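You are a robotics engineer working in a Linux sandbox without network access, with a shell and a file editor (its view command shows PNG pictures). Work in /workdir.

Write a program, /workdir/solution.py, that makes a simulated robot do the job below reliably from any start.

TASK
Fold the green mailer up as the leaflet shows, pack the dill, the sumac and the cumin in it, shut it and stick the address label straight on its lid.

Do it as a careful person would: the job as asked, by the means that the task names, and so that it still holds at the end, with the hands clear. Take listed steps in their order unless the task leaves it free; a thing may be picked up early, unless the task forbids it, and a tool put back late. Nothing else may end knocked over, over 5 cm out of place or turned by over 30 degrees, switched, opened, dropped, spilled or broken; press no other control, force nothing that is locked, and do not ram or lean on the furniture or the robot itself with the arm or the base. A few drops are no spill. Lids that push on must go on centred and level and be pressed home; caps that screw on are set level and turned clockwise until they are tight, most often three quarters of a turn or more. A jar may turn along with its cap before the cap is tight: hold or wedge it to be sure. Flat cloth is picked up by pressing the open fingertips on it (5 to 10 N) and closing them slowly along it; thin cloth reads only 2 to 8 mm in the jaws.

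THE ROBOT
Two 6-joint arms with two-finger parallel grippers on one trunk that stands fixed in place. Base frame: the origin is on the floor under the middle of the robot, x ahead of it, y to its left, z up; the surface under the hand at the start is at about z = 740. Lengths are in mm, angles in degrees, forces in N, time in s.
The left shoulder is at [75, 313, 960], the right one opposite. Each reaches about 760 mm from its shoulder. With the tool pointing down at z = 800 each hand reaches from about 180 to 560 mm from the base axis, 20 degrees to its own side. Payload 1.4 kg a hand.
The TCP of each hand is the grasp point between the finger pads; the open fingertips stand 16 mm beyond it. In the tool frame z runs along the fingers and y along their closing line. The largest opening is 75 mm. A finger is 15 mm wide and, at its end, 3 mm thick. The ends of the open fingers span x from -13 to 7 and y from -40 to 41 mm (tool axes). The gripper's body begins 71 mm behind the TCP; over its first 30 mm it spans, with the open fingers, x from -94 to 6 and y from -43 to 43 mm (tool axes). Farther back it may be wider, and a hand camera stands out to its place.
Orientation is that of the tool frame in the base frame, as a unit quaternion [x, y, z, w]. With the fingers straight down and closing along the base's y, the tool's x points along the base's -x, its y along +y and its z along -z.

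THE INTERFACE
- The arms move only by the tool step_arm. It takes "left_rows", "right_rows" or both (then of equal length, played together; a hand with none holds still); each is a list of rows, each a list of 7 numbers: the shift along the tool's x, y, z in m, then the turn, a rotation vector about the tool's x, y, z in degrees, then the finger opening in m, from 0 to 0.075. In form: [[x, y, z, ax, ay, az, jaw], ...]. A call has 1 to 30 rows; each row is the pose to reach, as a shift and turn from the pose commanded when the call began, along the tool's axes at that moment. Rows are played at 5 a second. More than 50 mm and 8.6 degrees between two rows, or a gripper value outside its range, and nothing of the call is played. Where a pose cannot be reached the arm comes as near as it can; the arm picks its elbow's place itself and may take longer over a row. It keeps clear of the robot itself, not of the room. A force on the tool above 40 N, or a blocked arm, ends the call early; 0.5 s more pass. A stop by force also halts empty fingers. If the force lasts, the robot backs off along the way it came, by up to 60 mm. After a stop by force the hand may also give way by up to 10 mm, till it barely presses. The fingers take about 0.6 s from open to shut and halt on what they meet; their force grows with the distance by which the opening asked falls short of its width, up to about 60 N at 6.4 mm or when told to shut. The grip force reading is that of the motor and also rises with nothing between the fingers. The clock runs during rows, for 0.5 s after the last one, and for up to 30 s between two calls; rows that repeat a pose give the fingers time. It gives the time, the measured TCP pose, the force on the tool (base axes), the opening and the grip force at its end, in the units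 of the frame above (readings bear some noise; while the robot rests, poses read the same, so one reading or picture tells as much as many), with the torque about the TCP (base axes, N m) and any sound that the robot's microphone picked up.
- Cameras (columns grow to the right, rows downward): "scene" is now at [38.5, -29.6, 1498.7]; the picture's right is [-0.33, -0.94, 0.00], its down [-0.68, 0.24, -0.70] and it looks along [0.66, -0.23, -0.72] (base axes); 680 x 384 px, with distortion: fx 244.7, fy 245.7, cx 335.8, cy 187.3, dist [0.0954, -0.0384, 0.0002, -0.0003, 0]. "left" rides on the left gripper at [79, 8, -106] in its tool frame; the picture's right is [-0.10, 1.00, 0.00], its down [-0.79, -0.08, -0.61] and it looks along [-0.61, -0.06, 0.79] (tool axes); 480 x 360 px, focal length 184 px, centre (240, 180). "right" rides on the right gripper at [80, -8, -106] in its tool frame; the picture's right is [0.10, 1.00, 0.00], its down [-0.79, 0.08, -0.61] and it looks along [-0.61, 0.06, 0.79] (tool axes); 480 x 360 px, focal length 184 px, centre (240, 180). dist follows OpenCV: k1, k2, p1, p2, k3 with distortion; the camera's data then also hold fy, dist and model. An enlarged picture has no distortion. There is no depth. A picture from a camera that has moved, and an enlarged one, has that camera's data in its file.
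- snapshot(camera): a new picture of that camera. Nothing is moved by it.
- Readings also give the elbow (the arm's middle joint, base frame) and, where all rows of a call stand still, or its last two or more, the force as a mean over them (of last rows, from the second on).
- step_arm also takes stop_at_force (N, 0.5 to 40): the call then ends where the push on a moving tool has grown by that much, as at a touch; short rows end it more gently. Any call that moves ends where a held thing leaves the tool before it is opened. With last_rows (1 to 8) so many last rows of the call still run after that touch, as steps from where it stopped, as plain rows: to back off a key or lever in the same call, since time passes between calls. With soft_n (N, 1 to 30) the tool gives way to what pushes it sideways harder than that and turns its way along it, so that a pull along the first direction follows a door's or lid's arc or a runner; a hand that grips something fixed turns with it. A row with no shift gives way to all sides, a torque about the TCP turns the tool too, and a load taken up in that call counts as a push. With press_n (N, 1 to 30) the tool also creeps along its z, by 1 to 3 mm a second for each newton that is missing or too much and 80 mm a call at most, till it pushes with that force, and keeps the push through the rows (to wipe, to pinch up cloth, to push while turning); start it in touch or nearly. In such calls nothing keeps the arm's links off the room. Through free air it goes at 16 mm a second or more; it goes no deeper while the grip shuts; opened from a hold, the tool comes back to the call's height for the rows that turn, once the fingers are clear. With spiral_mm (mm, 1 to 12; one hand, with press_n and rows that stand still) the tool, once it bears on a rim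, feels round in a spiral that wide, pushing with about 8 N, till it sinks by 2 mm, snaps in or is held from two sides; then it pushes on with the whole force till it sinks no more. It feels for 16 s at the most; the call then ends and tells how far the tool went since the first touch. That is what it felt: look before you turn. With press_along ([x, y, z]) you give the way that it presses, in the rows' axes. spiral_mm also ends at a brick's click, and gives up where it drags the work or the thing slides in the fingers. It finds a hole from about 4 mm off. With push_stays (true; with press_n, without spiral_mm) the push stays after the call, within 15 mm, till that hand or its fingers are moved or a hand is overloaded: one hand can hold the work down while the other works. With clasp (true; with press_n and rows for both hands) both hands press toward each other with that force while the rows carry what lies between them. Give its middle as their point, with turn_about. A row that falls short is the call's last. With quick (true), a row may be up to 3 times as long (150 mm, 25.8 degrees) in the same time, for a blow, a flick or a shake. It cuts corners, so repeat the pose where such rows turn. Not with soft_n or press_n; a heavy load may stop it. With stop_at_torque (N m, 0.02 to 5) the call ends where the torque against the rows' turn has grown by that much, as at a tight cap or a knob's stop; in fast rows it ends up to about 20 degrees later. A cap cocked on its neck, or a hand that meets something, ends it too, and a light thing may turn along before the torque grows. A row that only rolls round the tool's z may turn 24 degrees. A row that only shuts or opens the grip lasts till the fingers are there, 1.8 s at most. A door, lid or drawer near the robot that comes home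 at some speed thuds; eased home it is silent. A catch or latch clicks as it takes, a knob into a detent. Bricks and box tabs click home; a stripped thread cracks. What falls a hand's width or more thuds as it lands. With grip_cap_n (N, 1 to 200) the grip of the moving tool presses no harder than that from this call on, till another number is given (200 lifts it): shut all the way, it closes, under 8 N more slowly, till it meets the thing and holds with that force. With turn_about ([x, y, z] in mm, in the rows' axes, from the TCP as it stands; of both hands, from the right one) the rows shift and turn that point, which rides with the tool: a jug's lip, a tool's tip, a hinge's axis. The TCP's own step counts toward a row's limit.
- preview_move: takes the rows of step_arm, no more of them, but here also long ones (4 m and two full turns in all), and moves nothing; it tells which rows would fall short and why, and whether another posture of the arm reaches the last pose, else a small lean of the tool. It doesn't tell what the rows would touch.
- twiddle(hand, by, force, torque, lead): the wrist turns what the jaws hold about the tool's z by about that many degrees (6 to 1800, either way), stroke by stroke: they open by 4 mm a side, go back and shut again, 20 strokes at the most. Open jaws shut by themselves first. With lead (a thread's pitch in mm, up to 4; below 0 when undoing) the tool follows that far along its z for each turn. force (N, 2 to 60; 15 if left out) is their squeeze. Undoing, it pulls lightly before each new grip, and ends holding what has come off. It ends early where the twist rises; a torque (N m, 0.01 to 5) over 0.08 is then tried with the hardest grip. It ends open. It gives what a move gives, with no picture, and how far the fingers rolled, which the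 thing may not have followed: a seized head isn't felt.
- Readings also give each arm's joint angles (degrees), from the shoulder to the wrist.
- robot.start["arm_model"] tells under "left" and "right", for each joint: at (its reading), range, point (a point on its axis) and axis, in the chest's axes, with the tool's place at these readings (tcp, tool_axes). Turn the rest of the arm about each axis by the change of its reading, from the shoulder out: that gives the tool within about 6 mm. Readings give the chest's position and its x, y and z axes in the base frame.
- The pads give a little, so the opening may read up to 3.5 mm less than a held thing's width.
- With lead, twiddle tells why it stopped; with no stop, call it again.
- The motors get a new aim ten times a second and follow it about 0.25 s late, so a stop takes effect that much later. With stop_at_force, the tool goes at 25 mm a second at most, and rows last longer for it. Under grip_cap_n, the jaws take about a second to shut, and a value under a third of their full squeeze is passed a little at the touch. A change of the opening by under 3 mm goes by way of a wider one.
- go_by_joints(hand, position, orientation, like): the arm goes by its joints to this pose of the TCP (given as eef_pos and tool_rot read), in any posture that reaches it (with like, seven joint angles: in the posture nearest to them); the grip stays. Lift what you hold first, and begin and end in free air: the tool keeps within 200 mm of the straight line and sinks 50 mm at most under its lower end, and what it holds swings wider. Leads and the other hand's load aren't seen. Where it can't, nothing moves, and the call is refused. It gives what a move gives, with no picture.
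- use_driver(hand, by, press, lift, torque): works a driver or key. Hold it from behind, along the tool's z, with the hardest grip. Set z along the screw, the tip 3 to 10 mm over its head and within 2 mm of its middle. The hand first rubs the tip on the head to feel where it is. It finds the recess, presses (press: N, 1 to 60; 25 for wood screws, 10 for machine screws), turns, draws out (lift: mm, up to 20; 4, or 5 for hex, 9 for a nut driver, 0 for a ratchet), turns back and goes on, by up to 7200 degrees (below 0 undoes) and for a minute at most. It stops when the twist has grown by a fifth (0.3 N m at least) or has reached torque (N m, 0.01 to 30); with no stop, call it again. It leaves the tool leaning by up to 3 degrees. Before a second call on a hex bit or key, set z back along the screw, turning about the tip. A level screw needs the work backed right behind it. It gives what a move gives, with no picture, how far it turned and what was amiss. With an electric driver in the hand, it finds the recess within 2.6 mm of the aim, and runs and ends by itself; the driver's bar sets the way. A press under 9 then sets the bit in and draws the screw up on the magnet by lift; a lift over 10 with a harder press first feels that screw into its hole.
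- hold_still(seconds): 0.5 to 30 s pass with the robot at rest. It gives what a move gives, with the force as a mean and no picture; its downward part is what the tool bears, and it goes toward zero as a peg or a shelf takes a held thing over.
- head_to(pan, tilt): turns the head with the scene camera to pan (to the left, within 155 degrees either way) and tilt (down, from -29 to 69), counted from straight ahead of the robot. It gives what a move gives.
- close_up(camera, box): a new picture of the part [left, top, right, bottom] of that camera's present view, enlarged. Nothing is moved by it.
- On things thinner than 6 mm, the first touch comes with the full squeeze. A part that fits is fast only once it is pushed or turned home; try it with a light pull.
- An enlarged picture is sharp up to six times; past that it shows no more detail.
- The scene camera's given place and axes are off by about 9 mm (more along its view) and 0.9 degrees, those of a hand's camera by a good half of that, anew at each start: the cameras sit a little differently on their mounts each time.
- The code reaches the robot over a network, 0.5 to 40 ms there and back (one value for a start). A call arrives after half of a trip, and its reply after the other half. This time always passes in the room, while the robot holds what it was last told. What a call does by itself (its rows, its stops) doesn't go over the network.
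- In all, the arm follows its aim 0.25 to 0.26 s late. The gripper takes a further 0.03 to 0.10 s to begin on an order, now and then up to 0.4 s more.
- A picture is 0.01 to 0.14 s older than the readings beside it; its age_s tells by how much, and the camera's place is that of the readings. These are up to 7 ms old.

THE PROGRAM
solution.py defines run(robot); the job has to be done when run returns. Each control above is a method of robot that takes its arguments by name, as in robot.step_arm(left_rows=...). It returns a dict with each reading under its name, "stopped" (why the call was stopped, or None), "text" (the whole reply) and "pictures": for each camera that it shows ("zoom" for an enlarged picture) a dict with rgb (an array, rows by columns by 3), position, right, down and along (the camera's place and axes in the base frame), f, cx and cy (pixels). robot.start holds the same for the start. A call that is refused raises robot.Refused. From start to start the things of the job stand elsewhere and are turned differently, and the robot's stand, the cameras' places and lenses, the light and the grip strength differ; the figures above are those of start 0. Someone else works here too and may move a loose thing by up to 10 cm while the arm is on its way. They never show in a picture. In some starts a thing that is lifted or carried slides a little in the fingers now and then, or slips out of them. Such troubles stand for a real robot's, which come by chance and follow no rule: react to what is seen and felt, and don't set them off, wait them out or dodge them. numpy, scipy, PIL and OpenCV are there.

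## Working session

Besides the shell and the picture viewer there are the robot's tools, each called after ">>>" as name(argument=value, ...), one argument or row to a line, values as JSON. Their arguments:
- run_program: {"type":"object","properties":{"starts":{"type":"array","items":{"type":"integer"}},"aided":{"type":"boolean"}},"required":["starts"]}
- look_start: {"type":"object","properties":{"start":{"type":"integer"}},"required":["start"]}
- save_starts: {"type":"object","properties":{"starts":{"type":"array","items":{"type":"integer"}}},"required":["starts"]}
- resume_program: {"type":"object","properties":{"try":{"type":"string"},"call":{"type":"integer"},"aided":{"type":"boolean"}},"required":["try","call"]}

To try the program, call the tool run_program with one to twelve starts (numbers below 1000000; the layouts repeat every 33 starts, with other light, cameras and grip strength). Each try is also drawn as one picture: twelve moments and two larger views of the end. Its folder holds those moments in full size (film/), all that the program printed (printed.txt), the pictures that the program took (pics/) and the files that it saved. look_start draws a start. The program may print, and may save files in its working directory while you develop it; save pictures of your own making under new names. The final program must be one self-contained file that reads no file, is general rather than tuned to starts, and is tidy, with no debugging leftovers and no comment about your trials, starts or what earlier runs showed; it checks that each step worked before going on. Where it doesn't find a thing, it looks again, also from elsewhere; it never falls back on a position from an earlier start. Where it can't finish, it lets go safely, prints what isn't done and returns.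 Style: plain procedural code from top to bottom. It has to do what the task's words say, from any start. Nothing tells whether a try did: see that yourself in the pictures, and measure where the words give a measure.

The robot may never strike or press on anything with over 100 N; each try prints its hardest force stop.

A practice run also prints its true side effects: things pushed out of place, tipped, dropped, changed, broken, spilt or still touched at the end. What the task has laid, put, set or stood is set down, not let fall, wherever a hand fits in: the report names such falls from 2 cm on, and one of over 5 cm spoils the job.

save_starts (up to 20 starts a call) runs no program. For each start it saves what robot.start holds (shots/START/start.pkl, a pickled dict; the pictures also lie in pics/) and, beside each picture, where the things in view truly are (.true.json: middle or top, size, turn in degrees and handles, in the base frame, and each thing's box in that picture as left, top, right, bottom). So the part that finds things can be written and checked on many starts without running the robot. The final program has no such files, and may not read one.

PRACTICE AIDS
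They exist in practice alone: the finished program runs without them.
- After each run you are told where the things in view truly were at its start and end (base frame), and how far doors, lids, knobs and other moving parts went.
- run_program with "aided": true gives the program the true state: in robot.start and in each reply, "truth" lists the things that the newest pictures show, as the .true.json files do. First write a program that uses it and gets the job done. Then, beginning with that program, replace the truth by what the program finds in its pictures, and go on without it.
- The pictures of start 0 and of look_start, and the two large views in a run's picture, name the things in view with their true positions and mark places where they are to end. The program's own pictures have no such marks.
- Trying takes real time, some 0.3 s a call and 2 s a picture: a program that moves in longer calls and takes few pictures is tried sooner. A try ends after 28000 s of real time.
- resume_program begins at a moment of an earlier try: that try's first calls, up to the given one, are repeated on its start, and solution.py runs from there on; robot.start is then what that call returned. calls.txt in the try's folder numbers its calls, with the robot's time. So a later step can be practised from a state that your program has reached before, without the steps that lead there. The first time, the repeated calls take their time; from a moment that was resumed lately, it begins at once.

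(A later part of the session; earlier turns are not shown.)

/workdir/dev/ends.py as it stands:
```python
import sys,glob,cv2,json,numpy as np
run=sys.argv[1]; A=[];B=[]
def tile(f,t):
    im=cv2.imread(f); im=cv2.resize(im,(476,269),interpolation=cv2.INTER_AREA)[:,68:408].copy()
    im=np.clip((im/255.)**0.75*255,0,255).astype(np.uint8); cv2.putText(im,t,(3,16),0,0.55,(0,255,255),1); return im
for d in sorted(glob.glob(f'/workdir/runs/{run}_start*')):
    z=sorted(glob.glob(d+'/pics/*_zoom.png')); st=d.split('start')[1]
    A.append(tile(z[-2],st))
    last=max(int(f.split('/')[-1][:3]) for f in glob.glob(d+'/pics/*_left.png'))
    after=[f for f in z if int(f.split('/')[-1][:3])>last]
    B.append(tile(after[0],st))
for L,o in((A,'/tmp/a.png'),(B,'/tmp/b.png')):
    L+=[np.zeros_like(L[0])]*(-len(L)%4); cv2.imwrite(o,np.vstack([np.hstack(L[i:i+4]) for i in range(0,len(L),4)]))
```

```bash
cd /workdir && cat src/p5_fold.py
```

```text
# ---------------------------------------------------------------- folding

LID = 55.5  # the height of the shut mailer
STOP = 136  # the creases of the walls go no farther


def fingertip(P, Q, push=(0, 0, 0), place=None, jaw=0):
    """An aim that puts the lowest corner of the fingertips, were they shut, at the height of P."""
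    corners = np.array([(x, y, 0) for x in (-7, 5) for y in (-3, 3)]) @ Q.T
    return pose(np.asarray(P, float) - corners[:, 2].min() * UP, Q, jaw, push, place)


def drag(goal):
    """Slides the mailer over the table with both hands' fingertips pressed on its side flaps."""
    held, none, down = S["box"], np.zeros(3), -10 * UP
    behind = np.clip(max(edge_at(held[1]) - held[0], edge_at(goal[1]) - goal[0]) + 38, 0, 30)

    def aim(hand, place, gap=0, push=none):
        P = to_world([SIDE[hand] * 122, behind, 0], place)
        Q = own_axes(hand, 0, 12, -np.clip((P[0] - 390) / 8, 0, 22))
        return fingertip([0, 0, CARD + gap], Q, SQUARE.T @ push, [P[0], P[1], -90])

    approach(**{hand: [aim(hand, held, gap) for gap in (107, 12)] for hand in HANDS})
    move(step=6, **{hand: [aim(hand, held), aim(hand, held, 0, down)] for hand in HANDS})
    for _ in range(4):
        error, path = goal - S["box"], {}
        if (np.abs(error) < [3, 10, 2]).all():
            break
        for hand in HANDS:
            way = aim(hand, held + error)[0] - aim(hand, held)[0]
            pull = 2.5 * way / max(np.linalg.norm(way), 12)
            path[hand] = [aim(hand, held + error * t, 0, down + pull) for t in (0, 0.33, 0.67, 1, 1)]
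        move(step=10, **path)
        held, S["box"] = held + error, goal
        locate()
        log("dragged", S["box"] - goal)
    feet = {hand: np.r_[where(hand)[0][:2], S["aim"][hand][0][2]] for hand in HANDS}
    move(step=25, **{hand: [(feet[hand] + z * UP, S["aim"][hand][1], 0, push) for z, push in ((0, down), (4, none), (60, none))]
                     for hand in HANDS})
    locate()
    rq("off", *HANDS)
    if (np.abs(goal - S["box"]) > [12, 25, 6]).any():
        raise Trouble("the mailer did not slide to its place")


def edge_at(y):
    return S["edge"][0] + S["edge"][1] * y


def lane(x, left, right):
    """The y for the mailer's middle at x that leaves it so much room to the board and, if it can, to the feeder."""
    board = to_world(rectangle(260, 120, 30)[0], S["board"])
    feeder = to_world(rectangle(120, 122, 30)[0] + [0, 47, 0], S["feeder"])
    most = (board[:, 1] - np.interp(np.abs(board[:, 0] - x - 10), [60, 75, 230, 240], [left, 140, 140, 0])).min()
    widths = [right, np.clip(right - 55, 150, 240), 150, 140]
    least = (feeder[:, 1] + np.interp(np.abs(feeder[:, 0] - x - 15), [85, 170, 205, 260], widths)).max()
    return min(max(most, min(most + 30, least - 30)), max(least, 15), 145)


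def berth(x, left, right):
    """A square place for the mailer, at x or as much farther as the table's edge asks."""
    x = max(x, edge_at(S["box"][1]) + 63)
    return np.array([x, lane(x, left, right), -90])


def square_blank():
    """Lays the blank square to the robot, with its front wall over the table's edge."""
    x = max(min(edge_at(0) + 68, 345), edge_at(0) + 30)
    y = lane(x, 215, 222)
    goal = np.array([x + edge_at(y) - edge_at(0), y, -90 - np.degrees(S["edge"][1])])
    log("edge", S["edge"], "goal", goal)
    drag(goal)


def lever_aim(angle, loaded, x=-52):
    """The left hand's slanted finger under the tuck flap, with the back wall at that angle."""
    fold = {"back": angle, "lid": loaded * np.interp(angle, [0, 25, 100], [0, 11, 6])}
    P = on(fold, "tuck", [x, 200, -5 - 18 * max(0, cos(angle + 14))])
    for lean in range(0, 31, 3):
        aim = pose(P, grip_axes(-90, -55, -lean), 0, 1.5 * loaded * panel(fold, "tuck")[1][:, 2])
        q = reach(LEFT, aim)
        if q is not None and q[2] > 42 and q[3] < 83:
            break
    return aim


def lever_lid(start, peak, seconds=4):
    """Bends the back wall to peak by the tuck flap, lets it spring back and draws the finger out."""
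    move(step=18, left=[lever_aim(angle, 1) for angle in np.linspace(start, peak, 9)])
    wait(seconds)
    rq("peak", *HANDS); peek()
    low = 0.66 * (peak - 18) - 10
    move(step=25, left=[lever_aim(angle, 0) for angle in np.linspace(peak, low, 6)] + [lever_aim(low, 0, -150)])


def flap_pin(z, push=0):
    """Both right fingertips over the right side flap, well behind the table's edge."""
    y = np.clip(edge_at(S["box"][1]) - S["box"][0] + 52, -5, 28)
    return pose([176, y, CARD + z], grip_axes(-90, 0, np.interp(S["box"][0], [270, 290], [3, 0])), 20, -push * UP)


def pin_base(hand, spot, Q, push):
    """Comes down on a spot of the base, lays the mailer flat if it is tipped back, and holds it so."""
    tilt = S["fold"]["base"]
    path = [fingertip(on({"base": angle}, "base", spot) + gap * UP, Q)
            for angle, gap in ((tilt, 55), (tilt, 18), (tilt / 2, 0), (0, 0))]
    move(**{hand: path[:2]})
    move(step=5, **{hand: path[2:] + [fingertip(spot, Q, -push * UP)]})
    S["fold"]["base"] = 0


def tip_up():
    """Lays the blank at the table's edge, tips it over that edge and gets a finger under the tuck flap."""
    square_blank()
    edge = edge_at(S["box"][1]) - S["box"][0]
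    spot, press = np.array([25, max(edge - 22, -91), CARD]), grip_axes(0, 5, 18 if S["box"][0] < 330 else 0)
    ready = lever_aim(16, 0, -150)
    approach(right=[fingertip(spot + z * UP, press) for z in (60, 10)], left=[raised(ready, 70), ready])
    trim(RIGHT)
    move(step=2.5, right=[fingertip(spot, press), fingertip(spot + [0, 1, -0.38 * (edge - spot[1])], press)])
    rq("tipped", RIGHT)
    move(step=25, left=[lever_aim(16, 0)])
    move(step=5, right=[fingertip(spot + 14 * UP, press)])


def raise_lid():
    """Lifts the back wall by the tuck flap, while the right hand holds the base down."""
    back, flat = S["fold"]["back"], S["fold"]["back"] < 24
    if flat:
        tip_up()
    spot = np.array([80, max(edge_at(S["box"][1]) - S["box"][0] + 40, -22), CARD])
    pin = grip_axes(0, np.interp(spot[1], [-22, 15], [41, 34]), -np.interp(S["box"][0], [275, 340], [3, 12]) - 0.35 * (spot[1] + 22))
    if not flat:
        travel(right=[fingertip(spot + 110 * UP, pin)])
    pin_base(RIGHT, spot, pin, 21)
    locate({"back": 10} if flat else {})
    if not flat:
        ready = lever_aim(back - 10, 0, -150)
        travel(left=[raised(ready, 60), ready])
        move(step=25, left=[lever_aim(back - 10, 0)])
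    rq("pinned", *HANDS)
    lever_lid(max(20, back - 5), 96 if back < 35 else 104)
    move(step=20, right=[fingertip(spot + d, pin) for d in ([0, 0, 0], [20, -10, 60], [110, -20, 110])])
    locate({"back": 51, "base": 0})
    rq("raised", *HANDS)
    need("back", 44)


def move_back():
    drag(berth(min(372, edge_at(0) + 140), 215, 222))


def set_straight():
    """Slides the mailer back to its place if it has been pushed far off it."""
    place = berth(372, 215, 222)
    if (np.abs(place - S["box"]) > [35, 35, 12]).any():
        drag(place)


def need_card(hand):
    if not 1.2 < opening(hand) < 11:
        raise Trouble(f"the {hand} hand missed the card")


def wall_grip(x, tilt, angle, jaw, lean, push=(0, 0, 0), out=0):
    """A hand on the front wall, which stands at angle to the table while the base is tipped back by tilt."""
    crease = np.array([x, 46.5 - 93 * cos(tilt), CARD / 2 + 93 * sin(tilt)])
    Q = turn(90 - angle, 0, 0) @ grip_axes(0 if lean > 0 else 180, lean)
    return pose(crease + 24 * np.array([0, -cos(angle), sin(angle)]) - out * Q[:, 2], Q, jaw, push)


def raise_front():
    """Presses the lid down, which lifts the front wall off the table, takes that wall and folds it up."""
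    if S["fold"]["front"] > 35:
        return
    tilt, press = S["fold"]["back"], own_axes(LEFT, -20, 20, -15)
    lid = [fingertip(on({"back": angle}, "lid", [-25, 128, CARD + gap]), press)
           for angle, gap in ((tilt, 60), (tilt, 14), *((a, 1) for a in np.linspace(tilt, 0, 5)))]
    approach(left=lid[:2], right=[pose([120, -70, 190], grip_axes(0, 10, -20), 70)])
    move(step=10, left=lid[2:] + [fingertip([-25, 128, CARD], press, -5 * UP)])
    rq("pressed", LEFT); peek()
    start = max(tilt, 56)
    grip = wall_grip(40, tilt, tilt, 70, 5)[0], wall_grip(40, tilt, start, 70, 5)[1], 70, np.zeros(3)
    travel(right=[(grip[0] - 55 * grip[1][:, 2], *grip[1:])])
    move(step=15, right=[grip])
    move(right=[changed(RIGHT, jaw=jaw) for jaw in (50, 30, 15, 0, 0)])
    rq("gripped", *HANDS); peek()
    need_card(RIGHT)
    move(step=25, left=[fingertip([-25, 128, CARD], press), fingertip([-60, 120, 60], press), fingertip([-190, 60, 110], press)])
    move(step=10, right=[wall_grip(40, tilt * (1 - t), start + (80 - start) * t, 0, 5, -5 * t * UP) for t in np.linspace(0.1, 1, 6)])
    rq("down", RIGHT)
    S["fold"].update(base=0, front=80)
    slide(RIGHT, berth(372, 215, 222), 5)
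    move(right=[wall_grip(40, 0, angle, 0, 5, -9 * UP) for angle in (85, 95, 105, 110)])
    wait(3)
    rq("over", RIGHT); peek()
    move(right=[wall_grip(40, 0, angle, 0, 5, -4 * UP) for angle in (100, 85, 75)])
    move(right=[wall_grip(40, 0, 75, jaw, 5) for jaw in (30, 60)] + [wall_grip(40, 0, 75, 60, 5, out=45)])
    locate({"front": 60, "base": 0})
    rq("let", RIGHT)
    need("front", 35)


def touching(P, normal, Q, push=0):
    """An aim that brings the shut fingertips against a panel at its point P and pushes along the normal."""
    corners = np.array([(x, y, 0) for x in (-7, 5) for y in (-3, 3)]) @ Q.T
    return pose(P - (corners @ normal).max() * normal, Q, 0, push * normal)


def crease_front():
    """The left hand pins the base while the right lays the front wall far over it."""
    set_straight()
    spot, pin, Q = np.array([-35, 16, CARD]), own_axes(LEFT, -90, 30, -8), own_axes(RIGHT, 0, 30, -8)

    def aim(angle, push, gap=0):
        fold = {"front": angle}
        return touching(on(fold, "front", [30, -87, -gap]), panel(fold, "front")[1][:, 2], Q, push)

    travel(left=[fingertip(spot + 100 * UP, pin)], right=[raised(aim(70, 0, 22), 90)])
    pin_base(LEFT, spot, pin, 19)
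    locate()
    start, peak = min(S["fold"]["front"] - 3, 57), STOP + 6
    travel(right=[raised(aim(start, 0, 22), 60), aim(start, 0, 22)])
    rq("pinned", *HANDS)
    move(step=10, right=[aim(a, np.interp(a, [start, 110], [0, 5.5])) for a in np.linspace(start, peak, 10)])
    wait(4)
    rq("creased", *HANDS); peek()
    move(step=15, right=[aim(a, 0) for a in np.linspace(peak, 80, 5)] + [aim(80, 0, 10)])
    move(step=25, left=[fingertip(spot + d, pin) for d in ([0, 0, 0], [0, 0, 65], [-150, -20, 110])],
         right=[changed(RIGHT, d) for d in ([0, 0, 0], [20, 0, 70], [120, 20, 90])])
    locate({"front": 78, "base": 0})
    rq("let", *HANDS)
    need("front", 70)


def crease_back():
    """The right hand holds the right flap down while the left lays the lid far over the base."""
    set_straight()
    start = S["fold"]["back"] - 10
    ready = lever_aim(start, 0, -150)
    approach(right=[flap_pin(107), flap_pin(14)], left=[raised(ready, 30), ready])
    move(step=6, right=[flap_pin(0), flap_pin(0, 21)])
    move(step=25, left=[lever_aim(start, 0)])
    rq("held", *HANDS)
    lever_lid(start + 5, STOP + 5, 8)
    move(step=35, right=[flap_pin(0), flap_pin(60), pose([185, -50, 110], grip_axes(-90), 20)],
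         left=[pose([-190, y, z], own_axes(LEFT, camera, lean, -12), 0)
               for y, z, camera, lean in ((95, 145, -90, 42), (35, 135, -80, 35), (-50, 110, -60, 20))])
    locate({"back": 79})
    rq("let", *HANDS)
    need("back", 71)


def front_grip(hand, angle, jaw, x=60, z=26, push=0):
    """A hand astride the front wall, which stands at angle."""
    return pose([SIDE[hand] * x, -46.5 - z * cos(angle), z], own_axes(hand, 0, 28, angle - 90), jaw, -push * UP)


def hold_front(hand, angle, x=60, z=26):
    """Takes the front wall and presses the mailer on the table with it."""
    approach(**{hand: [front_grip(hand, angle, 45, x + 25, 100), front_grip(hand, angle, 45, x + 12, 62)]})
    move(step=15, **{hand: [front_grip(hand, angle, 45, x, z)]})
    trim(hand)
    move(**{hand: [front_grip(hand, angle, jaw, x, z) for jaw in (25, 10, 0, 0)] + [front_grip(hand, angle, 0, x, z, 10)]})
    need_card(hand)
    locate()
    rq("hold", hand)


def let_go(hand):
    move(**{hand: [changed(hand, push=(0, 0, 0))] + [changed(hand, jaw=jaw, push=(0, 0, 0)) for jaw in (20, 40, 40)]})
    move(step=25, **{hand: [changed(hand, [SIDE[hand] * x, 0, z]) for x, z in ((15, 50), (80, 80))]})


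# How the pushing hand is held (camera, lean outward, lean to the lid) as an ear turns from -10 to 150 degrees.
EAR_TOOL = {"back": [(-90, 42, -1), (-92, 41, -24), (-95, 41, -31), (-92, 45, -37), (-35, 26, -36), (25, 30, -23)],
            "front": [(10, 22, -12), (10, 28, -14), (0, 32, -14), (0, 36, -8), (0, 35, 0), (0, 33, 0)]}


def ear_aim(hand, wall, angle, push=0, gap=0):
    name = f"{hand} {wall} ear"
    fold = {wall: S["fold"][wall], name: angle}
    tool = [np.interp(angle, np.linspace(-10, 150, 6), column) for column in np.transpose(EAR_TOOL[wall])]
    out, y = (118, 62) if wall == "back" else (np.interp(angle, [10, 50, 100, 140], [118, 126, 126, 120]), -60)
    P = on(fold, name, [SIDE[hand] * out, y, -gap])
    return touching(P, panel(fold, name)[1][:, 2], own_axes(hand, *tool), push)


def fold_ear(hand, wall):
    name = f"{hand} {wall} ear"
    start, peak = S["fold"][name], 158 if wall == "back" else 150
    if start > 75:
        return
    ways = (55, 22, 95), (7, 30, 40), (0, 20, 0)
    travel(**{hand: [shifted_aim(ear_aim(hand, wall, start, gap=gap), [SIDE[hand] * x, 0, z]) for x, gap, z in ways]})
    trim(hand)
    rq("behind", hand)
    move(step=10, **{hand: [ear_aim(hand, wall, a, 1.5 if wall == "back" else 2.3) for a in np.linspace(start, 86, 6)]})
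    rq("half", hand); peek()
    move(step=10, **{hand: [ear_aim(hand, wall, a, 1.5) for a in np.linspace(86, peak, 6)[1:]]})
    wait(3)
    rq("peak", *HANDS); peek()
    move(step=20, **{hand: [ear_aim(hand, wall, a) for a in np.linspace(peak, 70, 4)]})
    move(step=30, **{hand: [changed(hand, [SIDE[hand] * x, 0, z]) for x, z in ((30, 10), (70, 80))]})
    locate({name: 87})
    rq("let", hand)
    need(name, 75)


def carried(hand, place, lift=0, push=0):
    """The aim of the hand that holds the mailer, with the mailer at another place."""
    tip, R = S["aim"][hand][:2]
    return pose(to_box(tip) + lift * UP, frame(S["box"])[1].T @ R, 0, -push * UP, place)


def slide(hand, place, push, lift=0):
    """Takes the mailer to a place with the hand that holds it, if it isn't near it yet."""
    if (np.abs(place - S["box"]) > [20, 10, 4]).any():
        ways = (S["box"], 0, 0), (S["box"], lift, 0), (place, lift, 0), (place, 0, 0), (place, 0, push)
        move(step=12, **{hand: [carried(hand, *way) for way in ways]})
        S["box"] = place
        locate()


def left_ears():
    hold_front(RIGHT, 80)
    slide(RIGHT, berth(375, 215, 222), 10)
    for wall in ("back", "front"):
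        fold_ear(LEFT, wall)
    let_go(RIGHT)
    locate()


def right_ears():
    """Folds the right ears in. The left hand goes on holding the front wall."""
    hold_front(LEFT, 80)
    slide(LEFT, berth(380, 212, 295), 10, 25)
    for wall in ("back", "front"):
        fold_ear(RIGHT, wall)


def end_grip(hand, jaw, y, z, lean=33, push=0):
    """A hand astride the mailer's end."""
    return pose([SIDE[hand] * 89.5, y, z], own_axes(hand, -90, 0, -lean), jaw, -push * UP)


def hold_ears():
    """Takes both ears of the right end in one pinch and draws them down, which stands both walls upright."""
    hand = RIGHT
    move(left=[front_grip(LEFT, 89, 0, push=10)])
    travel(right=[end_grip(hand, 40, -25, 100), end_grip(hand, 40, 8, 55)])
    locate({"front": 88})
    move(step=15, right=[end_grip(hand, 40, 23, 28)])
    trim(hand)
    move(right=[end_grip(hand, jaw, 23, 28) for jaw in (20, 8, 0, 0, 0)], grip_cap_n=5)
    rq("one", hand)
    move(step=4, right=[end_grip(hand, 0, 19, 16)])
    wait(2)
    rq("drawn", hand)
    for _ in range(3):
        move(step=6, right=[changed(hand, jaw=34, push=(0, 0, 0)), end_grip(hand, 34, 10, 18, 30), end_grip(hand, 34, 5, 13, 30)])
        trim(hand)
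        rq("astride", hand)
        move(right=[end_grip(hand, jaw, 5, 13, 30) for jaw in (15, 5, 0, 0, 0)])
        rq("both", hand)
        push = np.clip(S["reply"]["right_grip_force"] - 3, 0, 16)
        with suppress(Trouble):
            move(step=3, stop_at_force=27, right=[end_grip(hand, 0, 3, 6, push=push / 2), end_grip(hand, 0, 3, 5, push=push)])
        rq("drawn", hand); see("back")
        locate({"back": 87})
        if S["fold"]["back"] > 83.5:
            break
    move(right=[end_grip(hand, jaw, 3, 6, push=4) for jaw in (0, 0)], grip_cap_n=200)
    need_card(hand)
    let_go(LEFT)
    locate({"back": 89})
    rq("held", hand); see("back", "front")
    need("back", 76)


def side_aim(hand, P, lean, jaw, push=(0, 0)):
    """The hand at a side wall with the tip of its upper finger at P, which is given as (outward, up)."""
    Q = own_axes(hand, -90, lean, -np.interp(lean, [25, 37, 50], [32, 26, 11]))
    across = Q[:, 1] * np.sign(Q[0, 1]) * SIDE[hand]
    y = np.interp(lean, [25, 45], [-5, -12])
    return pose([SIDE[hand] * P[0], y, P[1]] + across * jaw / 2, Q, jaw, [SIDE[hand] * push[0], 0, push[1]])


def flap_aim(hand, angle, load):
    """The upper finger under the straight side flap, which stands at angle."""
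    radius = np.interp(angle, [12, 40], [96, 76])
    P = np.array([93, 1.4]) + radius * np.array([cos(angle), sin(angle)]) + 4 * np.array([sin(angle), -cos(angle)])
    P[1] = max(P[1], 6)
    return side_aim(hand, P, 50, np.interp(angle, [20, 75], [0, 56]), load * np.array([-sin(angle), cos(angle)]))


def roll_aim(hand, roll, load):
    """The upper finger on the inner wall, rolled over by that angle, and the lower one beside the outer wall."""
    knots = [0, 30, 60, 90, 120, 150]
    out = np.interp(roll, knots, [189, 189, 189, 190, 195, 202])
    lean = np.interp(roll, knots, [50, 50, 46, 37, 21, 6])
    jaw = np.interp(roll, knots, [56, 62, 67, 61, 52, 37])
    fold = {"right outer": 90, "right top": min(roll, 90), "right inner": max(roll - 90, 0)}
    P = on(fold, "right inner", [out, 0, -np.interp(roll, [0, 40], [2, 0])])[::2]
    return side_aim(hand, P, lean, jaw, load * np.array([-max(cos(roll), 0), -sin(roll)]))


def raise_side(hand, place):
    """The other hand lifts the mailer and takes it to place, while this one gets under the side flap and raises it."""
    holder, height = other(hand), 70
    tip, R = carried(holder, place)[:2]
    move(step=20, **{holder: [carried(holder, S["box"]), carried(holder, S["box"], 20), carried(holder, place, height + 3)]})
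    S["box"] = place
    tilt = turn(*to_world([0, -3 * SIDE[holder], 0]) - to_world([0, 0, 0]))
    travel(**{hand: [raised(side_aim(hand, P, lean, 0), height) for P, lean in (((215, 60), 40), ((228, 15), 50), ((228, -14), 50))]})
    rq("lifted", *HANDS)
    move(step=15, **{hand: [raised(flap_aim(hand, 0, 0), height - 20)]})
    move(step=10, **{holder: [(tip + height * UP, tilt @ R, 0, np.zeros(3))], hand: [raised(flap_aim(hand, 12, 1.5), height)]})
    rq("under", *HANDS); peek((SIDE[hand] * 100, 0, 60), 130)
    steps = list(zip(np.linspace(20, 90, 8), height * np.array([1, 1, 0.8, 0.6, 0.4, 0.2, 0.05, 0])))
    move(step=12, **{hand: [raised(flap_aim(hand, a, 1.5), z) for a, z in steps],
                     holder: [(tip + z * UP, tilt @ R, 0, -4 * UP * (z == 0)) for a, z in steps]})
    need_card(holder)
    locate(side_angles(hand, 88, 5, 5))
    rq("up", *HANDS); see("back", "front")
    need(f"{hand} outer", 65)


def pinch_side(hand, jaw, clicks):
    """Pinches the side's walls together at their foot, where the tab can't wedge, and draws the tab down into its slot."""
    move(step=4, **{hand: [side_aim(hand, (62, 11), 5, 36)]})
    trim(hand, 2)
    rq("low", hand); peek((SIDE[hand] * 80, 0, 40), 90)
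    move(step=1.5, **{hand: [side_aim(hand, (84.5, 10), 0, jaw)] * 3})
    rq("pinched", hand); peek((SIDE[hand] * 80, 0, 40), 90)
    if opening(hand) < 14:
        felt = to_box(where(hand)[0])[0] - SIDE[hand] * 89.3
        S["box"] = np.r_[to_world([np.clip(felt, -6, 6), 0, 0])[:2], S["box"][2]]
    for z, push in ((6, 4), (5, 12)):
        if S["clicks"] == clicks and opening(hand) < 14:
            move(step=2, **{hand: [side_aim(hand, (84.5, z), 0, jaw, (0, -push))]})
            rq("press", hand); peek((SIDE[hand] * 80, 0, 40), 90)
    move(**{hand: [changed(hand, jaw=jaw, push=(0, 0, 0)) for jaw in (14, 20, 30)]})
    rq("open", hand); peek((SIDE[hand] * 80, 0, 40), 90)


def press_side(hand):
    """Presses on the side's top, which drives the tab home."""
    move(step=12, **{hand: [side_aim(hand, (74, z), 0, 30) for z in (14, 72)]})
    move(**{hand: [side_aim(hand, (88.5, 70), 0, 0)] * 3})
    trim(hand)
    move(step=3, **{hand: [side_aim(hand, (88.5, 59), 0, 0), side_aim(hand, (88.5, 58), 0, 0, (0, -15))]})
    wait(1)
    rq("top", hand); peek((SIDE[hand] * 80, 0, 40), 90)
    move(step=10, **{hand: [side_aim(hand, (88.5, 59), 0, 0), side_aim(hand, (88.5, 72), 0, 0)]})


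def leave_end(hand):
    """Opens the fingers and lifts them off the mailer's end."""
    wide = 30 if opening(hand) < 40 else 70
    move(**{hand: [changed(hand, jaw=max(jaw, opening(hand)), push=(0, 0, 0)) for jaw in (10, 20, wide, wide)]})
    move(step=25, **{hand: [end_grip(hand, wide, -25, 70), pose([SIDE[hand] * 130, -25, 100], own_axes(hand, -90, 0, -33), wide)]})


def roll_in(hand):
    """Rolls a side in over the ears. If it has sprung out before, the lower finger first stands its outer wall upright."""
    def aim(gap, z, lean, jaw, push=(0, 0)):
        return side_aim(hand, (94 + gap - jaw * cos(lean), z + jaw * sin(lean)), lean, jaw, push)

    if hand in S["rolled"]:
        travel(**{hand: [side_aim(hand, (120, 115), 40, 70), aim(62, 60, 48, 70)]})
        move(step=12, **{hand: [aim(55, 30, 48, 70)]})
        trim(hand, 2)
        move(step=6, **{hand: [aim(25, 34, 48, 70, (-1, 0)), aim(0, 41, 48, 66, (-3, 0)), aim(0, 34, 36, 48, (-3.5, 0))]})
        rq("upright", *HANDS); peek((SIDE[hand] * 80, 0, 40), 90)
        move(step=4, **{hand: [aim(0, 30, 26, 42, (-2.5, -2)), aim(0, 22, 18, 40, (-2, -2)), aim(1, 9, 6, 34)]})
    else:
        S["rolled"].add(hand)
        S["fold"].update(side_angles(hand, *SPRUNG))
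        rolls = [roll_aim(hand, roll, np.interp(roll, [100, 150], [3.2, 0])) for roll in range(0, 151, 10)]
        move(step=6, **{hand: [roll_aim(hand, 0, 1.5)] + rolls})


def roll_side(hand, place):
    """Raises a side flap, rolls it in and locks it."""
    holder, clicks = other(hand), S["clicks"]
    level = carried(holder, place, 0, 4)
    if hand in S["rolled"]:
        slide(holder, place, 4)
        level = S["aim"][holder]
    else:
        raise_side(hand, place)
    for jaw in (9.3, 8.8, 8.3):
        try:
            roll_in(hand)
            move(**{holder: [level]})
            rq("rolled", *HANDS); peek((SIDE[hand] * 80, 0, 40), 90)
            if opening(hand) > 44:
                raise Trouble("the inner wall stands edgeways in the jaws")
            pinch_side(hand, jaw, clicks)
            if S["clicks"] == clicks:
                press_side(hand)
        except Trouble as trouble:
            note_trouble(roll_side, trouble)
            print(f"Trouble in rolling the {hand} side: {trouble}.")
        leave_end(hand)
        if S["clicks"] > clicks:
            break
        need_card(holder)
        travel(**{hand: [side_aim(hand, (120, 115), 40, 70)]})
        locate()
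    else:
        need(f"{hand} outer", 80)
        print(f"The {hand} side stays rolled in, but no click was heard.")
    S["fold"].update(side_angles(hand, *ROLLED), **{f"{hand} {wall} ear": 89.4 for wall in ("front", "back")})
    S["locked"].add(hand)


def left_side():
    if LEFT in S["locked"]:
        return
    if is_parked(LEFT):
        right_ears()
    hold_ears()
    roll_side(LEFT, S["box"])


def right_side():
    """The left hand takes over the mailer by its finished end, and the right hand rolls the other side in."""
    if RIGHT in S["locked"]:
        return
    locate()
    travel(left=[end_grip(LEFT, 30, -28, 85), end_grip(LEFT, 30, -26, 68)])
    trim(LEFT)
    move(step=8, left=[end_grip(LEFT, 30, -4, 14)])
    trim(LEFT)
    move(left=[end_grip(LEFT, jaw, -4, 14) for jaw in (20, 10, 0, 0)])
    if not is_parked(RIGHT):
        leave_end(RIGHT)
    locate()
    rq("changed", *HANDS); see("back", "front")
    roll_side(RIGHT, berth(395, 140, 318))
    travel(right=[parked(RIGHT)])
    slide(LEFT, berth(400, 140, 150), 0)
    leave_end(LEFT)
    travel(left=[parked(LEFT)])
    locate()
    see("back", "front", "left inner", "right inner"); log(true_angles())
```

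```bash
cd /workdir && cmp solution.py backup/final079.py && echo same; sed -i 's/    B.append(tile(after\[0\],st))/    B.append(tile(after[0],st))/' dev/ends.py; python3 dev/ends.py 080; ls runs/080_start400 runs/080_start400/pics; cat runs/080_start400/printed.txt; tail -60 runs/080_start400/calls.txt | cut -c1-200
```

```text
same
runs/080_start400:
calls.txt
film
film.png
pics
printed.txt
solution.py

runs/080_start400/pics:
000_left.json
000_left.png
000_right.json
000_right.png
000_scene.json
000_scene.png
007_scene.json
007_scene.png
008_zoom.json
008_zoom.png
009_scene.json
009_scene.png
010_zoom.json
010_zoom.png
011_scene.json
011_scene.png
012_zoom.json
012_zoom.png
013_scene.json
013_scene.png
014_zoom.json
014_zoom.png
015_scene.json
015_scene.png
016_zoom.json
016_zoom.png
019_left.json
019_left.png
022_left.json
022_left.png
024_left.json
024_left.png
027_left.json
027_left.png
029_left.json
029_left.png
031_left.json
031_left.png
034_left.json
034_left.png
036_left.json
036_left.png
039_left.json
039_left.png
041_left.json
041_left.png
043_left.json
043_left.png
046_zoom.json
046_zoom.png
048_right.json
048_right.png
051_right.json
051_right.png
053_right.json
053_right.png
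056_right.json
056_right.png
058_right.json
058_right.png
060_right.json
060_right.png
063_right.json
063_right.png
065_right.json
065_right.png
068_right.json
068_right.png
070_right.json
070_right.png
072_right.json
072_right.png
075_right.json
075_right.png
077_zoom.json
077_zoom.png
080_zoom.json
080_zoom.png
084_zoom.json
084_zoom.png
086_zoom.json
086_zoom.png
089_zoom.json
089_zoom.png
091_zoom.json
091_zoom.png
101_zoom.json
101_zoom.png
108_zoom.json
108_zoom.png
111_zoom.json
111_zoom.png
114_zoom.json
114_zoom.png
116_zoom.json
116_zoom.png
119_zoom.json
119_zoom.png
121_zoom.json
121_zoom.png
123_zoom.json
123_zoom.png
137_zoom.json
137_zoom.png
142_zoom.json
142_zoom.png
149_zoom.json
149_zoom.png
151_zoom.json
151_zoom.png
160_zoom.json
160_zoom.png
163_zoom.json
163_zoom.png
166_zoom.json
166_zoom.png
177_zoom.json
177_zoom.png
188_zoom.json
188_zoom.png
192_zoom.json
192_zoom.png
194_zoom.json
194_zoom.png
198_zoom.json
198_zoom.png
200_zoom.json
200_zoom.png
212_zoom.json
212_zoom.png
222_zoom.json
222_zoom.png
225_zoom.json
225_zoom.png
237_zoom.json
237_zoom.png
241_zoom.json
241_zoom.png
248_zoom.json
248_zoom.png
256_zoom.json
256_zoom.png
258_zoom.json
258_zoom.png
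261_zoom.json
261_zoom.png
263_zoom.json
263_zoom.png
266_zoom.json
266_zoom.png
275_zoom.json
275_zoom.png
279_zoom.json
279_zoom.png
294_zoom.json
294_zoom.png
295_zoom.json
295_zoom.png
298_zoom.json
298_zoom.png
303_zoom.json
303_zoom.png
305_zoom.json
305_zoom.png
308_zoom.json
308_zoom.png
317_zoom.json
317_zoom.png
321_zoom.json
321_zoom.png
328_zoom.json
328_zoom.png
348_zoom.json
348_zoom.png
370_zoom.json
370_zoom.png
392_zoom.json
392_zoom.png
399_zoom.json
399_zoom.png
401_zoom.json
401_zoom.png
408_zoom.json
408_zoom.png
411_zoom.json
411_zoom.png
424_zoom.json
424_zoom.png
433_zoom.json
433_zoom.png
435_zoom.json
435_zoom.png
440_zoom.json
440_zoom.png
443_zoom.json
443_zoom.png
446_zoom.json
446_zoom.png
454_zoom.json
454_zoom.png
458_zoom.json
458_zoom.png
480_zoom.json
480_zoom.png
505_zoom.json
505_zoom.png
526_zoom.json
526_zoom.png
Trouble in left_side: the left outer crease stands at only 0 degrees.
Trouble in left_side: stopped in row 13 (right hand): the held thing left the tool; the commanded pose is now the measured one.
Trouble in left_side: the left outer crease stands at only 48 degrees.
Trouble in left_side: stopped in row 2 (right hand): the force on the tool passed its limit at 40 N (the readings are from after the stop); the commanded pose is now the measured one.
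Trouble in left_side: the left outer crease stands at only 36 degrees.
Not done: rolling the left side in, rolling the right side in, packing the tins, bending the tuck flap, bending the right wing, bending the left wing, lowering the lid, shutting the lid, putting the label on, pressing the label down.
424 755.9 s step_arm
425 757.8 s step_arm
426 759.3 s hold_still
427 760.9 s step_arm
428 762.8 s step_arm
429 764.2 s step_arm
430 766.2 s step_arm
431 766.2 s close_up
432 768.9 s step_arm
433 770.3 s step_arm
434 771.0 s step_arm
435 774.4 s step_arm
436 777.3 s step_arm
437 778.1 s step_arm
438 779.3 s step_arm
439 780.1 s step_arm
440 782.2 s step_arm
441 783.0 s step_arm
442 784.1 s step_arm
443 785.0 s step_arm
444 786.6 s step_arm
445 788.4 s step_arm
446 789.5 s step_arm
447 790.3 s step_arm
448 792.3 s step_arm
449 793.8 s hold_still
450 795.5 s step_arm
451 797.4 s step_arm
452 799.0 s step_arm
453 799.7 s go_by_joints
454 801.7 s step_arm
455 801.7 s close_up
456 805.2 s step_arm
457 806.3 s step_arm
458 809.7 s step_arm
459 812.5 s step_arm
460 813.2 s step_arm
461 814.5 s step_arm
462 816.6 s step_arm
463 818.0 s step_arm
464 818.9 s step_arm
465 820.5 s step_arm
466 822.2 s step_arm
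467 823.4 s step_arm
468 824.1 s step_arm
469 826.0 s step_arm
470 827.6 s hold_still
471 829.1 s step_arm
472 830.5 s step_arm
473 831.8 s step_arm
474 833.8 s step_arm
475 833.8 s close_up
476 837.6 s step_arm
477 841.4 s step_arm
478 842.1 s go_by_joints
479 844.9 s step_arm
480 848.7 s step_arm
481 849.5 s go_by_joints
482 850.2 s go_by_joints
483 851.0 s go_by_joints
```

```bash
cd /workdir && cat src/p8_run.py && cat src/p3_box.py
```

```text
# ---------------------------------------------------------------- the job

# Each step, how often it may be tried, the creases that it bends, and what it is called.
STEPS = [(survey, 2, (), "finding the things"),
         (calibrate_arms, 3, (), "calibrating the arms"),
         (raise_lid, 4, (), "raising the back wall"),
         (move_back, 3, (), "moving the mailer off the table's edge"),
         (raise_front, 3, (), "raising the front wall"),
         (crease_front, 3, (), "creasing the front wall"),
         (crease_back, 3, (), "creasing the back wall"),
         (left_ears, 3, ("left front ear", "left back ear"), "folding the left ears in"),
         (right_ears, 3, ("right front ear", "right back ear"), "folding the right ears in"),
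         (left_side, 5, ("left outer", "left top", "left inner"), "rolling the left side in"),
         (right_side, 4, ("right outer", "right top", "right inner"), "rolling the right side in"),
         (pack, 8, (), "packing the tins"),
         (fold_tuck, 4, ("tuck",), "bending the tuck flap"),
         (right_wing, 4, ("right wing",), "bending the right wing"),
         (left_wing, 4, ("left wing",), "bending the left wing"),
         (lower_lid, 3, ("tuck",), "lowering the lid"),
         (shut, 4, ("tuck",), "shutting the lid"),
         (put_label_on, 5, (), "putting the label on"),
         (press_label, 2, (), "pressing the label down")]


def clear_hands(keep_label):
    """Lets go, draws each hand back along its fingers and parks it."""
    S["carrying"] = False
    for hand in HANDS:
        S["q"][hand] = joints(hand)
        jaw = 0 if keep_label and hand == RIGHT else min(opening(hand) + 22, 75)
        if not is_parked(hand):
            tip, R = where(hand)
            home = unit((parked(hand)[0] - tip) * [1, 1, 0])
            ways = (tip, tip, tip - 45 * R[:, 2] + 25 * UP, tip - 55 * R[:, 2] + 70 * home + 85 * UP)
            path = [(P, R, jaw, np.zeros(3)) for P in ways[:2 if tip[2] > TABLE + 200 else 4]]
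            move(step=20, slack=150, grip_cap_n=200, **{hand: path})
            swing(hand, parked(hand, jaw))
        settle(hand)


def attempt(step, tries, creases):
    """Does a step. Where that fails, it clears the hands, looks how the mailer stands and tries again."""
    before = {name: S["fold"][name] for name in ("base", "front", "back", "lid", *creases)}
    for k in range(tries):
        try:
            if k:
                clear_hands(S["label"] == "hand")
            if k and step is not survey:
                locate(before)
            step()
            return True
        except (Trouble, S["robot"].Refused, ValueError, cv2.error) as trouble:
            note_trouble(step, trouble)
            print(f"Trouble in {step.__name__}: {trouble}.")
    return False


def run(robot):
    wake_up(robot)
    for k, (step, tries, creases, _) in enumerate(STEPS):
        if not attempt(step, tries, creases):
            for _ in range(2):
                try:
                    clear_hands(False)
                except (Trouble, robot.Refused) as trouble:
                    print(f"Trouble in letting go: {trouble}.")
            print("Not done: " + ", ".join(words for *_, words in STEPS[k:]) + ".")
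            return
        mark(step.__name__)
    print("The mailer is folded, packed, shut and labelled.")


# ---------------------------------------------------------------- the mailer's panels

# The right half of the flat blank. For each panel: the panel that it hangs on, the x or y of its crease,
# the angles that the crease can take, and the panel's corners.
MIDDLE_PANELS = {
    "base": (None, 46.5, (0, 56), [(93, -46.5), (93, 46.5)]),
    "front": ("base", -46.5, (-10, 96), [(0, -87.5), (5.5, -89), (9.5, -93), (11, -98.5), (89.5, -98.5), (89.5, -46.5)]),
    "back": ("base", 46.5, (-6, 110), [(89.5, 46.5), (89.5, 99)]),
    "lid": ("back", 99, (-15, 94), [(81.7, 99), (81.7, 188)]),
    "tuck": ("lid", 188, (-10, 120), [(77, 188), (77, 213), (75.3, 221.5), (70.7, 228.3), (64, 232.8), (56, 234.5)])}
SIDE_PANELS = {
    "front ear": ("front", 89.5, (-20, 130), [(89.5, -96.5), (106, -96), (131, -81), (131, -52.5), (127.5, -49), (89.5, -49)]),
    "back ear": ("back", 89.5, (-20, 130), [(89.5, 49), (127.5, 49), (131, 52.5), (131, 81.5), (106, 96.5), (89.5, 96.7)]),
    "outer": ("base", 93, (0, 92), [(93, -47.7), (145.7, -47.7), (145.7, 47.7), (93, 47.7)]),
    "top": ("outer", 145.7, (0, 92), [(145.7, -43.5), (152.8, -43.2), (152.8, 43.2), (145.7, 43.5)]),
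    "inner": ("top", 152.8, (0, 110), [(152.8, -43.2), (202.5, -40.5), (202.5, 40.5), (152.8, 43.2)]),
    "wing": ("lid", 81.7, (-45, 120), [(81.7, 101), (94, 104.5), (100, 108), (112, 119), (125, 139), (125, 166), (81.7, 181)])}
ROLLED, SPRUNG = (89.5, 81, 98), (48, 45, 60)  # a side's three creases when it is rolled in, and when it has sprung out again


def all_panels():
    panels = {}
    for name, (parent, y, span, half) in MIDDLE_PANELS.items():
        axis = (-1, 0, 0) if name in ("base", "front") else (1, 0, 0)
        corners = half + [(-x, y) for x, y in half[::-1] if x]
        panels[name] = dict(parent=parent, hinge=(0, y), axis=axis, span=span, corners=corners)
    for hand, side in SIDE.items():
        for name, (parent, x, span, corners) in SIDE_PANELS.items():
            panels[f"{hand} {name}"] = dict(parent=parent if parent in panels else f"{hand} {parent}", hinge=(side * x, 0),
                                            axis=(0, -side, 0), span=span, corners=[(side * x, y) for x, y in corners[::side]])
    for name, p in panels.items():
        p.update(hinge=np.r_[p["hinge"], CARD / 2], axis=np.array(p["axis"], float), corners=np.insert(p["corners"], 2, 0.0, 1),
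                 line=[name] + (panels[p["parent"]]["line"] if p["parent"] else []))
    return panels


PANELS = all_panels()
NAMES = list(PANELS)


def panel(fold, name):
    """Shift and turn that take a panel from the flat blank to where these crease angles put it.

    The base's angle is by how much the whole mailer is tipped back.
    """
    p, R = np.zeros(3), np.eye(3)
    for part in PANELS[name]["line"][::-1]:
        if fold.get(part, 0):
            Q, o = turn(*PANELS[part]["axis"] * fold[part]), PANELS[part]["hinge"]
            p, R = p + R @ (o - Q @ o), R @ Q
    return p, R


def on(fold, name, P):
    p, R = panel(fold, name)
    return p + np.asarray(P, float) @ R.T


def panel_map():
    """The flat blank at 4 pixels a mm from (-210, -110) on, with each panel's number plus one."""
    image = np.zeros((1400, 1680), np.uint8)
    for k, name in enumerate(NAMES):
        cv2.fillPoly(image, [np.round((PANELS[name]["corners"][:, :2] + [210, 110]) * 4).astype(np.int32)], k + 1)
    return image


PANEL_MAP = panel_map()


def panel_at(P):
    """The number of the panel at these points of the flat blank, or -1."""
    index = np.clip((P[..., :2] + [210, 110]) * 4 + 0.5, 0, [1679, 1399]).astype(int)
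    return PANEL_MAP[index[..., 1], index[..., 0]].astype(int) - 1


def panel_edges():
    """Points along all panels' edges in the flat blank, their outward normals and their panels' numbers."""
    rows = []
    for k, name in enumerate(NAMES):
        corners = PANELS[name]["corners"]
        for a, b in zip(corners, np.roll(corners, -1, 0)):
            count = round(np.linalg.norm(b - a) / 7)
            rows += [(a + (b - a) * (i + 0.5) / count, cross(unit(b - a), UP), k) for i in range(count)]
    return [np.array(column) for column in zip(*rows)]


EDGE, OUTWARD, OWNER = panel_edges()
IS_CUT = panel_at(EDGE + 0.7 * OUTWARD) < 0
HANGS_ON = np.array([[part in PANELS[name]["line"] for name in NAMES] for part in NAMES])


# ---------------------------------------------------------------- finding the mailer in any state

def card_look(cam):
    """For each pixel: how green it is, how like table or cut card it is, its green less its red, and its brightness."""
    rgb = cv2.GaussianBlur(cam["rgb"].astype(np.float32), (0, 0), 0.7)
    table, card, warm, bright = S["colours"]
    green = (greenness(rgb) - table) / (card - table) > 0.62
    brown = (warmth(rgb) > 0.62 * warm) & (rgb[..., 0] > 0.38 * bright) & ~green
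    brown = cv2.dilate(brown.astype(np.uint8), np.ones((5, 5))) & ~green
    return np.dstack([green, brown, rgb[..., 1] - rgb[..., 0], np.log(rgb[..., 1] + 8)]).astype(np.float32)


def panel_poses(place, fold):
    """The shifts and turns of all panels in the base frame."""
    poses = {None: frame(place)}
    for name, part in PANELS.items():
        (p, R), Q = poses[part["parent"]], turn(*part["axis"] * fold.get(name, 0))
        poses[name] = p + R @ (part["hinge"] - Q @ part["hinge"]), R @ Q
    return [np.array(column) for column in zip(*(poses[name] for name in NAMES))]


def visible_edges(cam, place, fold):
    """The edge points that should show in a picture.

    Gives their panels, their places and pixels, the edge's normals in the picture, and whether the edge should
    show by its colour (against the table, or as a cut) or only by the shade behind it.
    """
    shifts, turns = panel_poses(place, fold)
    eye = np.einsum("kji,kj->ki", turns, cam["position"] - shifts)
    flat = EDGE + OUTWARD * 0.8 * ~IS_CUT[:, None] + UP * CARD * (eye[OWNER, 2:] > CARD / 2)
    P = shifts[OWNER] + np.einsum("nij,nj->ni", turns[OWNER], flat)
    out, along = (np.einsum("nij,nj->ni", turns[OWNER], v) for v in (OUTWARD, np.cross(UP, OUTWARD)))
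    ray = P - cam["position"]
    view = ray / np.linalg.norm(ray, axis=1)[:, None]
    side = np.cross(view, along)
    across = np.linalg.norm(side, axis=1)
    side *= (np.sign((side * out).sum(1)) / (across + 1e-9))[:, None]
    rays = np.einsum("kji,snj->ksni", turns, ray + np.array([-0.4, -2.5, 3.0])[:, None, None] * side, optimize=True)
    far = (CARD / 2 - eye[:, 2, None, None]) / (rays[..., 2] + 1e-9)
    hit = panel_at(eye[:, None, None] + far[..., None] * rays) == np.arange(len(NAMES))[:, None, None]
    hidden = (hit[:, 0] & (far[:, 0] < 0.998) & (np.arange(len(NAMES))[:, None] != OWNER)).any(0)
    coloured = ~hit[:, 2].any(0) | IS_CUT & ((out * view).sum(1) < -0.55)
    shaded = IS_CUT & ((out * view).sum(1) > -0.1) & ~(hit[:, 2] & (far[:, 2] < 1.02)).any(0)
    uv = project(cam, P)
    normal = project(cam, P + side) - uv
    keep = ~hidden & hit[:, 1].any(0) & (coloured | shaded) & (across > 0.35)
    keep &= (uv > 5).all(1) & (uv < np.array(cam["rgb"].shape[1::-1]) - 5).all(1)
    return OWNER[keep], P[keep], uv[keep], (normal / np.linalg.norm(normal, axis=1)[:, None])[keep], coloured[keep]


def find_edges(look, uv, normal, coloured, reach):
    """How far outward of each pixel the card's edge lies, within reach, and a vote for each point.

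    The vote is 1 where an edge was found, -1 where there plainly is none, and 0 where something hides it.
    """
    s = np.arange(-reach - 3, reach + 3.1, 0.5)
    green, brown, tint, light = np.moveaxis(sample(look, uv[:, None] + s[None, :, None] * normal[:, None]), 2, 0)
    by_colour = (tint[:, 4:-8] - tint[:, 8:-4]) * (green[:, 1:-11] > 0.5) * (brown[:, 11:-1] > 0.5)
    by_shade = 30 * (light[:, 4:-8] - light[:, 8:-4]) * (green[:, 1:-11] > 0.5) * (green[:, 11:-1] > 0.5)
    step = np.where(coloured[:, None], by_colour, by_shade)
    peak = (step > 6) & (step >= cv2.dilate(step, np.ones((1, 7))))
    offset = s[6:-6][np.where(peak, np.abs(s[6:-6]), 99).argmin(1)]
    near = np.abs(s) <= 5
    plain = coloured & ((green[:, near].mean(1) > 0.9) | (brown[:, near].mean(1) > 0.9))
    return offset, np.where(peak.any(1), 1, -1 * plain)


def votes_for(cam, look, place, fold, reach=2):
    owner, _, uv, normal, coloured = visible_edges(cam, place, fold)
    return owner, find_edges(look, uv, normal, coloured, reach)[1] if len(owner) else owner


def fit_mailer(cam, look, place, fold, reaches):
    """Moves the mailer's place and crease angles a little, so that its edges lie on those in the picture."""
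    spread = np.array([30, 30, 15] + [S["play"][name] for name in NAMES], float)
    spread[3] = spread[3] if fold["base"] > 7 else 0.01
    x = guess = np.r_[place, [fold.get(name, 0) for name in NAMES]]
    for reach in reaches:
        place, fold = x[:3], dict(zip(NAMES, x[3:]))
        owner, P, uv, normal, coloured = visible_edges(cam, place, fold)
        if len(owner) < 10:
            break
        offset, vote = find_edges(look, uv, normal, coloured, reach)
        shifts, turns = panel_poses(place, fold)
        ways = [np.tile(e, (len(P), 1)) for e in np.eye(3)[:2]] + [np.cross(UP, P - frame(place)[0]) / 57.3]
        ways += [np.cross(R @ part["axis"], P - p - R @ part["hinge"]) / 57.3 * HANGS_ON[k, owner, None]
                 for k, (part, p, R) in enumerate(zip(PANELS.values(), shifts, turns))]
        J = ((project(cam, P + np.array(ways)) - uv) * normal).sum(2).T
        change = np.zeros(len(x))
        for scale in max(0.8, reach / 4) * np.array([3, 2, 1, 1]):
            weight = (vote > 0) / (scale ** 2 + (offset - J @ change) ** 2) ** 2 * scale ** 2 / 4
            change = np.linalg.solve(J.T * weight @ J + np.diag(spread ** -2.0), J.T @ (weight * offset) + (guess - x) / spread ** 2)
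        x = x + change
        x[3:5] = np.clip(x[3:5], [0, -10], [60, 96])
    return x[:3], dict(zip(NAMES, x[3:]))


def match_mailer(cam, look, place, fold):
    """The place at which the mailer's shadow shape covers the most green and the least table in the picture."""
    scale = 5 * cam["f"] / np.linalg.norm(to_world([0, 0, 0], place) - cam["position"])
    evidence = cv2.resize(look[..., 0] - look[..., 1], None, fx=1 / scale, fy=1 / scale, interpolation=cv2.INTER_AREA)
    evidence, best = cv2.copyMakeBorder(evidence, *[60] * 4, cv2.BORDER_CONSTANT), (-np.inf,)
    for yaw in place[2] + np.arange(-30, 31, 5):
        middle, shape = project(cam, to_world([0, 0, 0], place)), np.zeros((121, 121), np.float32)
        for part, p, R in zip(PANELS.values(), *panel_poses([*place[:2], yaw], fold)):
            corners = (project(cam, p + part["corners"] @ R.T) - middle) / scale + 60
            cv2.fillPoly(shape, [np.round(corners * 16).astype(np.int32)], 1, shift=4)
        shape = cv2.erode(shape, np.ones((2, 2)))
        _, score, _, pixel = cv2.minMaxLoc(cv2.matchTemplate(evidence, shape, cv2.TM_CCORR))
        best = max(best, (score, yaw, pixel))
    goal = np.array(best[2]) * scale
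    return np.r_[least_squares(lambda x: project(cam, [*x, TABLE]) - goal, place[:2], x_scale=100).x, best[1]]


def bent(fold, name, angle):
    """The fold with one crease at another angle. Tipping the base leaves the back wall as it stands."""
    more = {"back": fold["back"] + angle - fold["base"]} if name == "base" else {}
    return {**fold, **more, name: angle}


def track_mailer(cam, look, place, fold):
    """Fits the mailer, and tries other angles for each crease whose panels the picture contradicts."""
    place, fold = fit_mailer(cam, look, place, fold, (16, 8, 4, 3))
    for k, name in 2 * list(enumerate(NAMES)):
        owner, vote = votes_for(cam, look, place, fold)
        own = vote[~HANGS_ON[NAMES.index("back"), owner] if name == "base" else HANGS_ON[k, owner]]
        if S["play"][name] < 2 or (own < 0).sum() < max(3, 0.2 * (own != 0).sum()):
            continue
        angles = np.arange(*PANELS[name]["span"], 2 if name in ("base", "back", "lid") else 4)
        scores = [votes_for(cam, look, place, bent(fold, name, a), 4)[1].sum() - abs(a - fold[name]) / 50 for a in angles]
        rough = place, bent(fold, name, angles[np.argmax(scores)])
        fits = [(place, fold), fit_mailer(cam, look, *rough, (10, 5, 3)), rough]
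        place, fold = fits[np.argmax([votes_for(cam, look, *fit)[1].sum() - odds for fit, odds in zip(fits, (0, 2, 8))])]
    vote = votes_for(cam, look, place, fold)[1]
    return vote.sum(), (vote < 0).sum(), place, fold


def see_mailer(cam, place, fold):
    """The mailer's place and fold in a picture, near those guesses or wherever else it fits better."""
    look = card_look(cam)
    best = track_mailer(cam, look, place, fold)
    elsewhere = match_mailer(cam, look, best[2], best[3])
    if (np.abs(elsewhere - best[2]) > [7, 7, 5]).any() or best[1] > 0.15 * best[0]:
        best = max(best, track_mailer(cam, look, match_mailer(cam, look, place, fold), fold), key=lambda fit: fit[0])
    return best


def zoom_on_mailer(fold):
    corners = np.vstack([p + part["corners"] @ R.T for part, p, R in zip(PANELS.values(), *panel_poses(S["box"], fold))])
    middle, cam = (corners.min(0) + corners.max(0)) / 2, shifted(S["wide"], S["head"])
    extent = np.abs(project(cam, corners) - project(cam, middle)).max(0) * [0.6, 1]
    return scene_zoom(middle, max(115, 1.1 * extent.max() * np.linalg.norm(middle - cam["position"]) / cam["f"] + 20))


def side_angles(hand, outer, top, inner):
    return {f"{hand} outer": outer, f"{hand} top": top, f"{hand} inner": inner}


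def locate(*changes):
    """Finds the mailer from the head, with the angles of its three long creases.

    Each change gives angles that some creases may have come to, the likeliest first. They may also stand as before.
    """
    loose = [side_angles(hand, *angles) for hand in S["rolled"] - S["locked"] for angles in (SPRUNG, ROLLED)]
    changes, last = [*changes, {}, *loose], S["box"]
    free = {"front", "back", "lid"}.union(*changes)
    S["play"] = {name: 6 if name in free else 0.3 if name == "base" else 1.2 for name in NAMES}
    for _ in range(4):
        guesses = [{**S["fold"], **change} for change in changes]
        zoom = zoom_on_mailer(guesses[0])
        fits = [see_mailer(zoom, S["box"], guess) for k, guess in enumerate(guesses) if guess not in guesses[:k]]
        score, against, place, fold = max(fits, key=lambda fit: fit[0] + 5 * (fit is fits[0]))
        note_look(score, against, place, fold, free)
        moved = np.linalg.norm(place[:2] - S["box"][:2])
        if score > max(35, 2 * against) or moved < 6 and score > max(50, 1.3 * against):
            S["box"] = place
            if moved < 35:
                S["fold"].update({name: fold[name] for name in free})
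                return
        else:
            cam = scene_view()
            S["box"] = match_mailer(cam, card_look(cam), S["box"], guesses[0])
    S["box"] = last
    raise Trouble("the mailer was not found")


def need(name, angle):
    if S["fold"][name] < angle:
        raise Trouble(f"the {name} crease stands at only {S['fold'][name]:.0f} degrees")


def approach(**paths):
    """Travels toward the mailer, and makes sure that it still lies where it was seen."""
    travel(**paths)
    place, fold = S["box"], dict(S["fold"])
    locate()
    if (np.abs(S["box"] - place) > [9, 9, 5]).any():
        raise Trouble("the mailer has moved")
    S["box"], S["fold"] = place, fold
```

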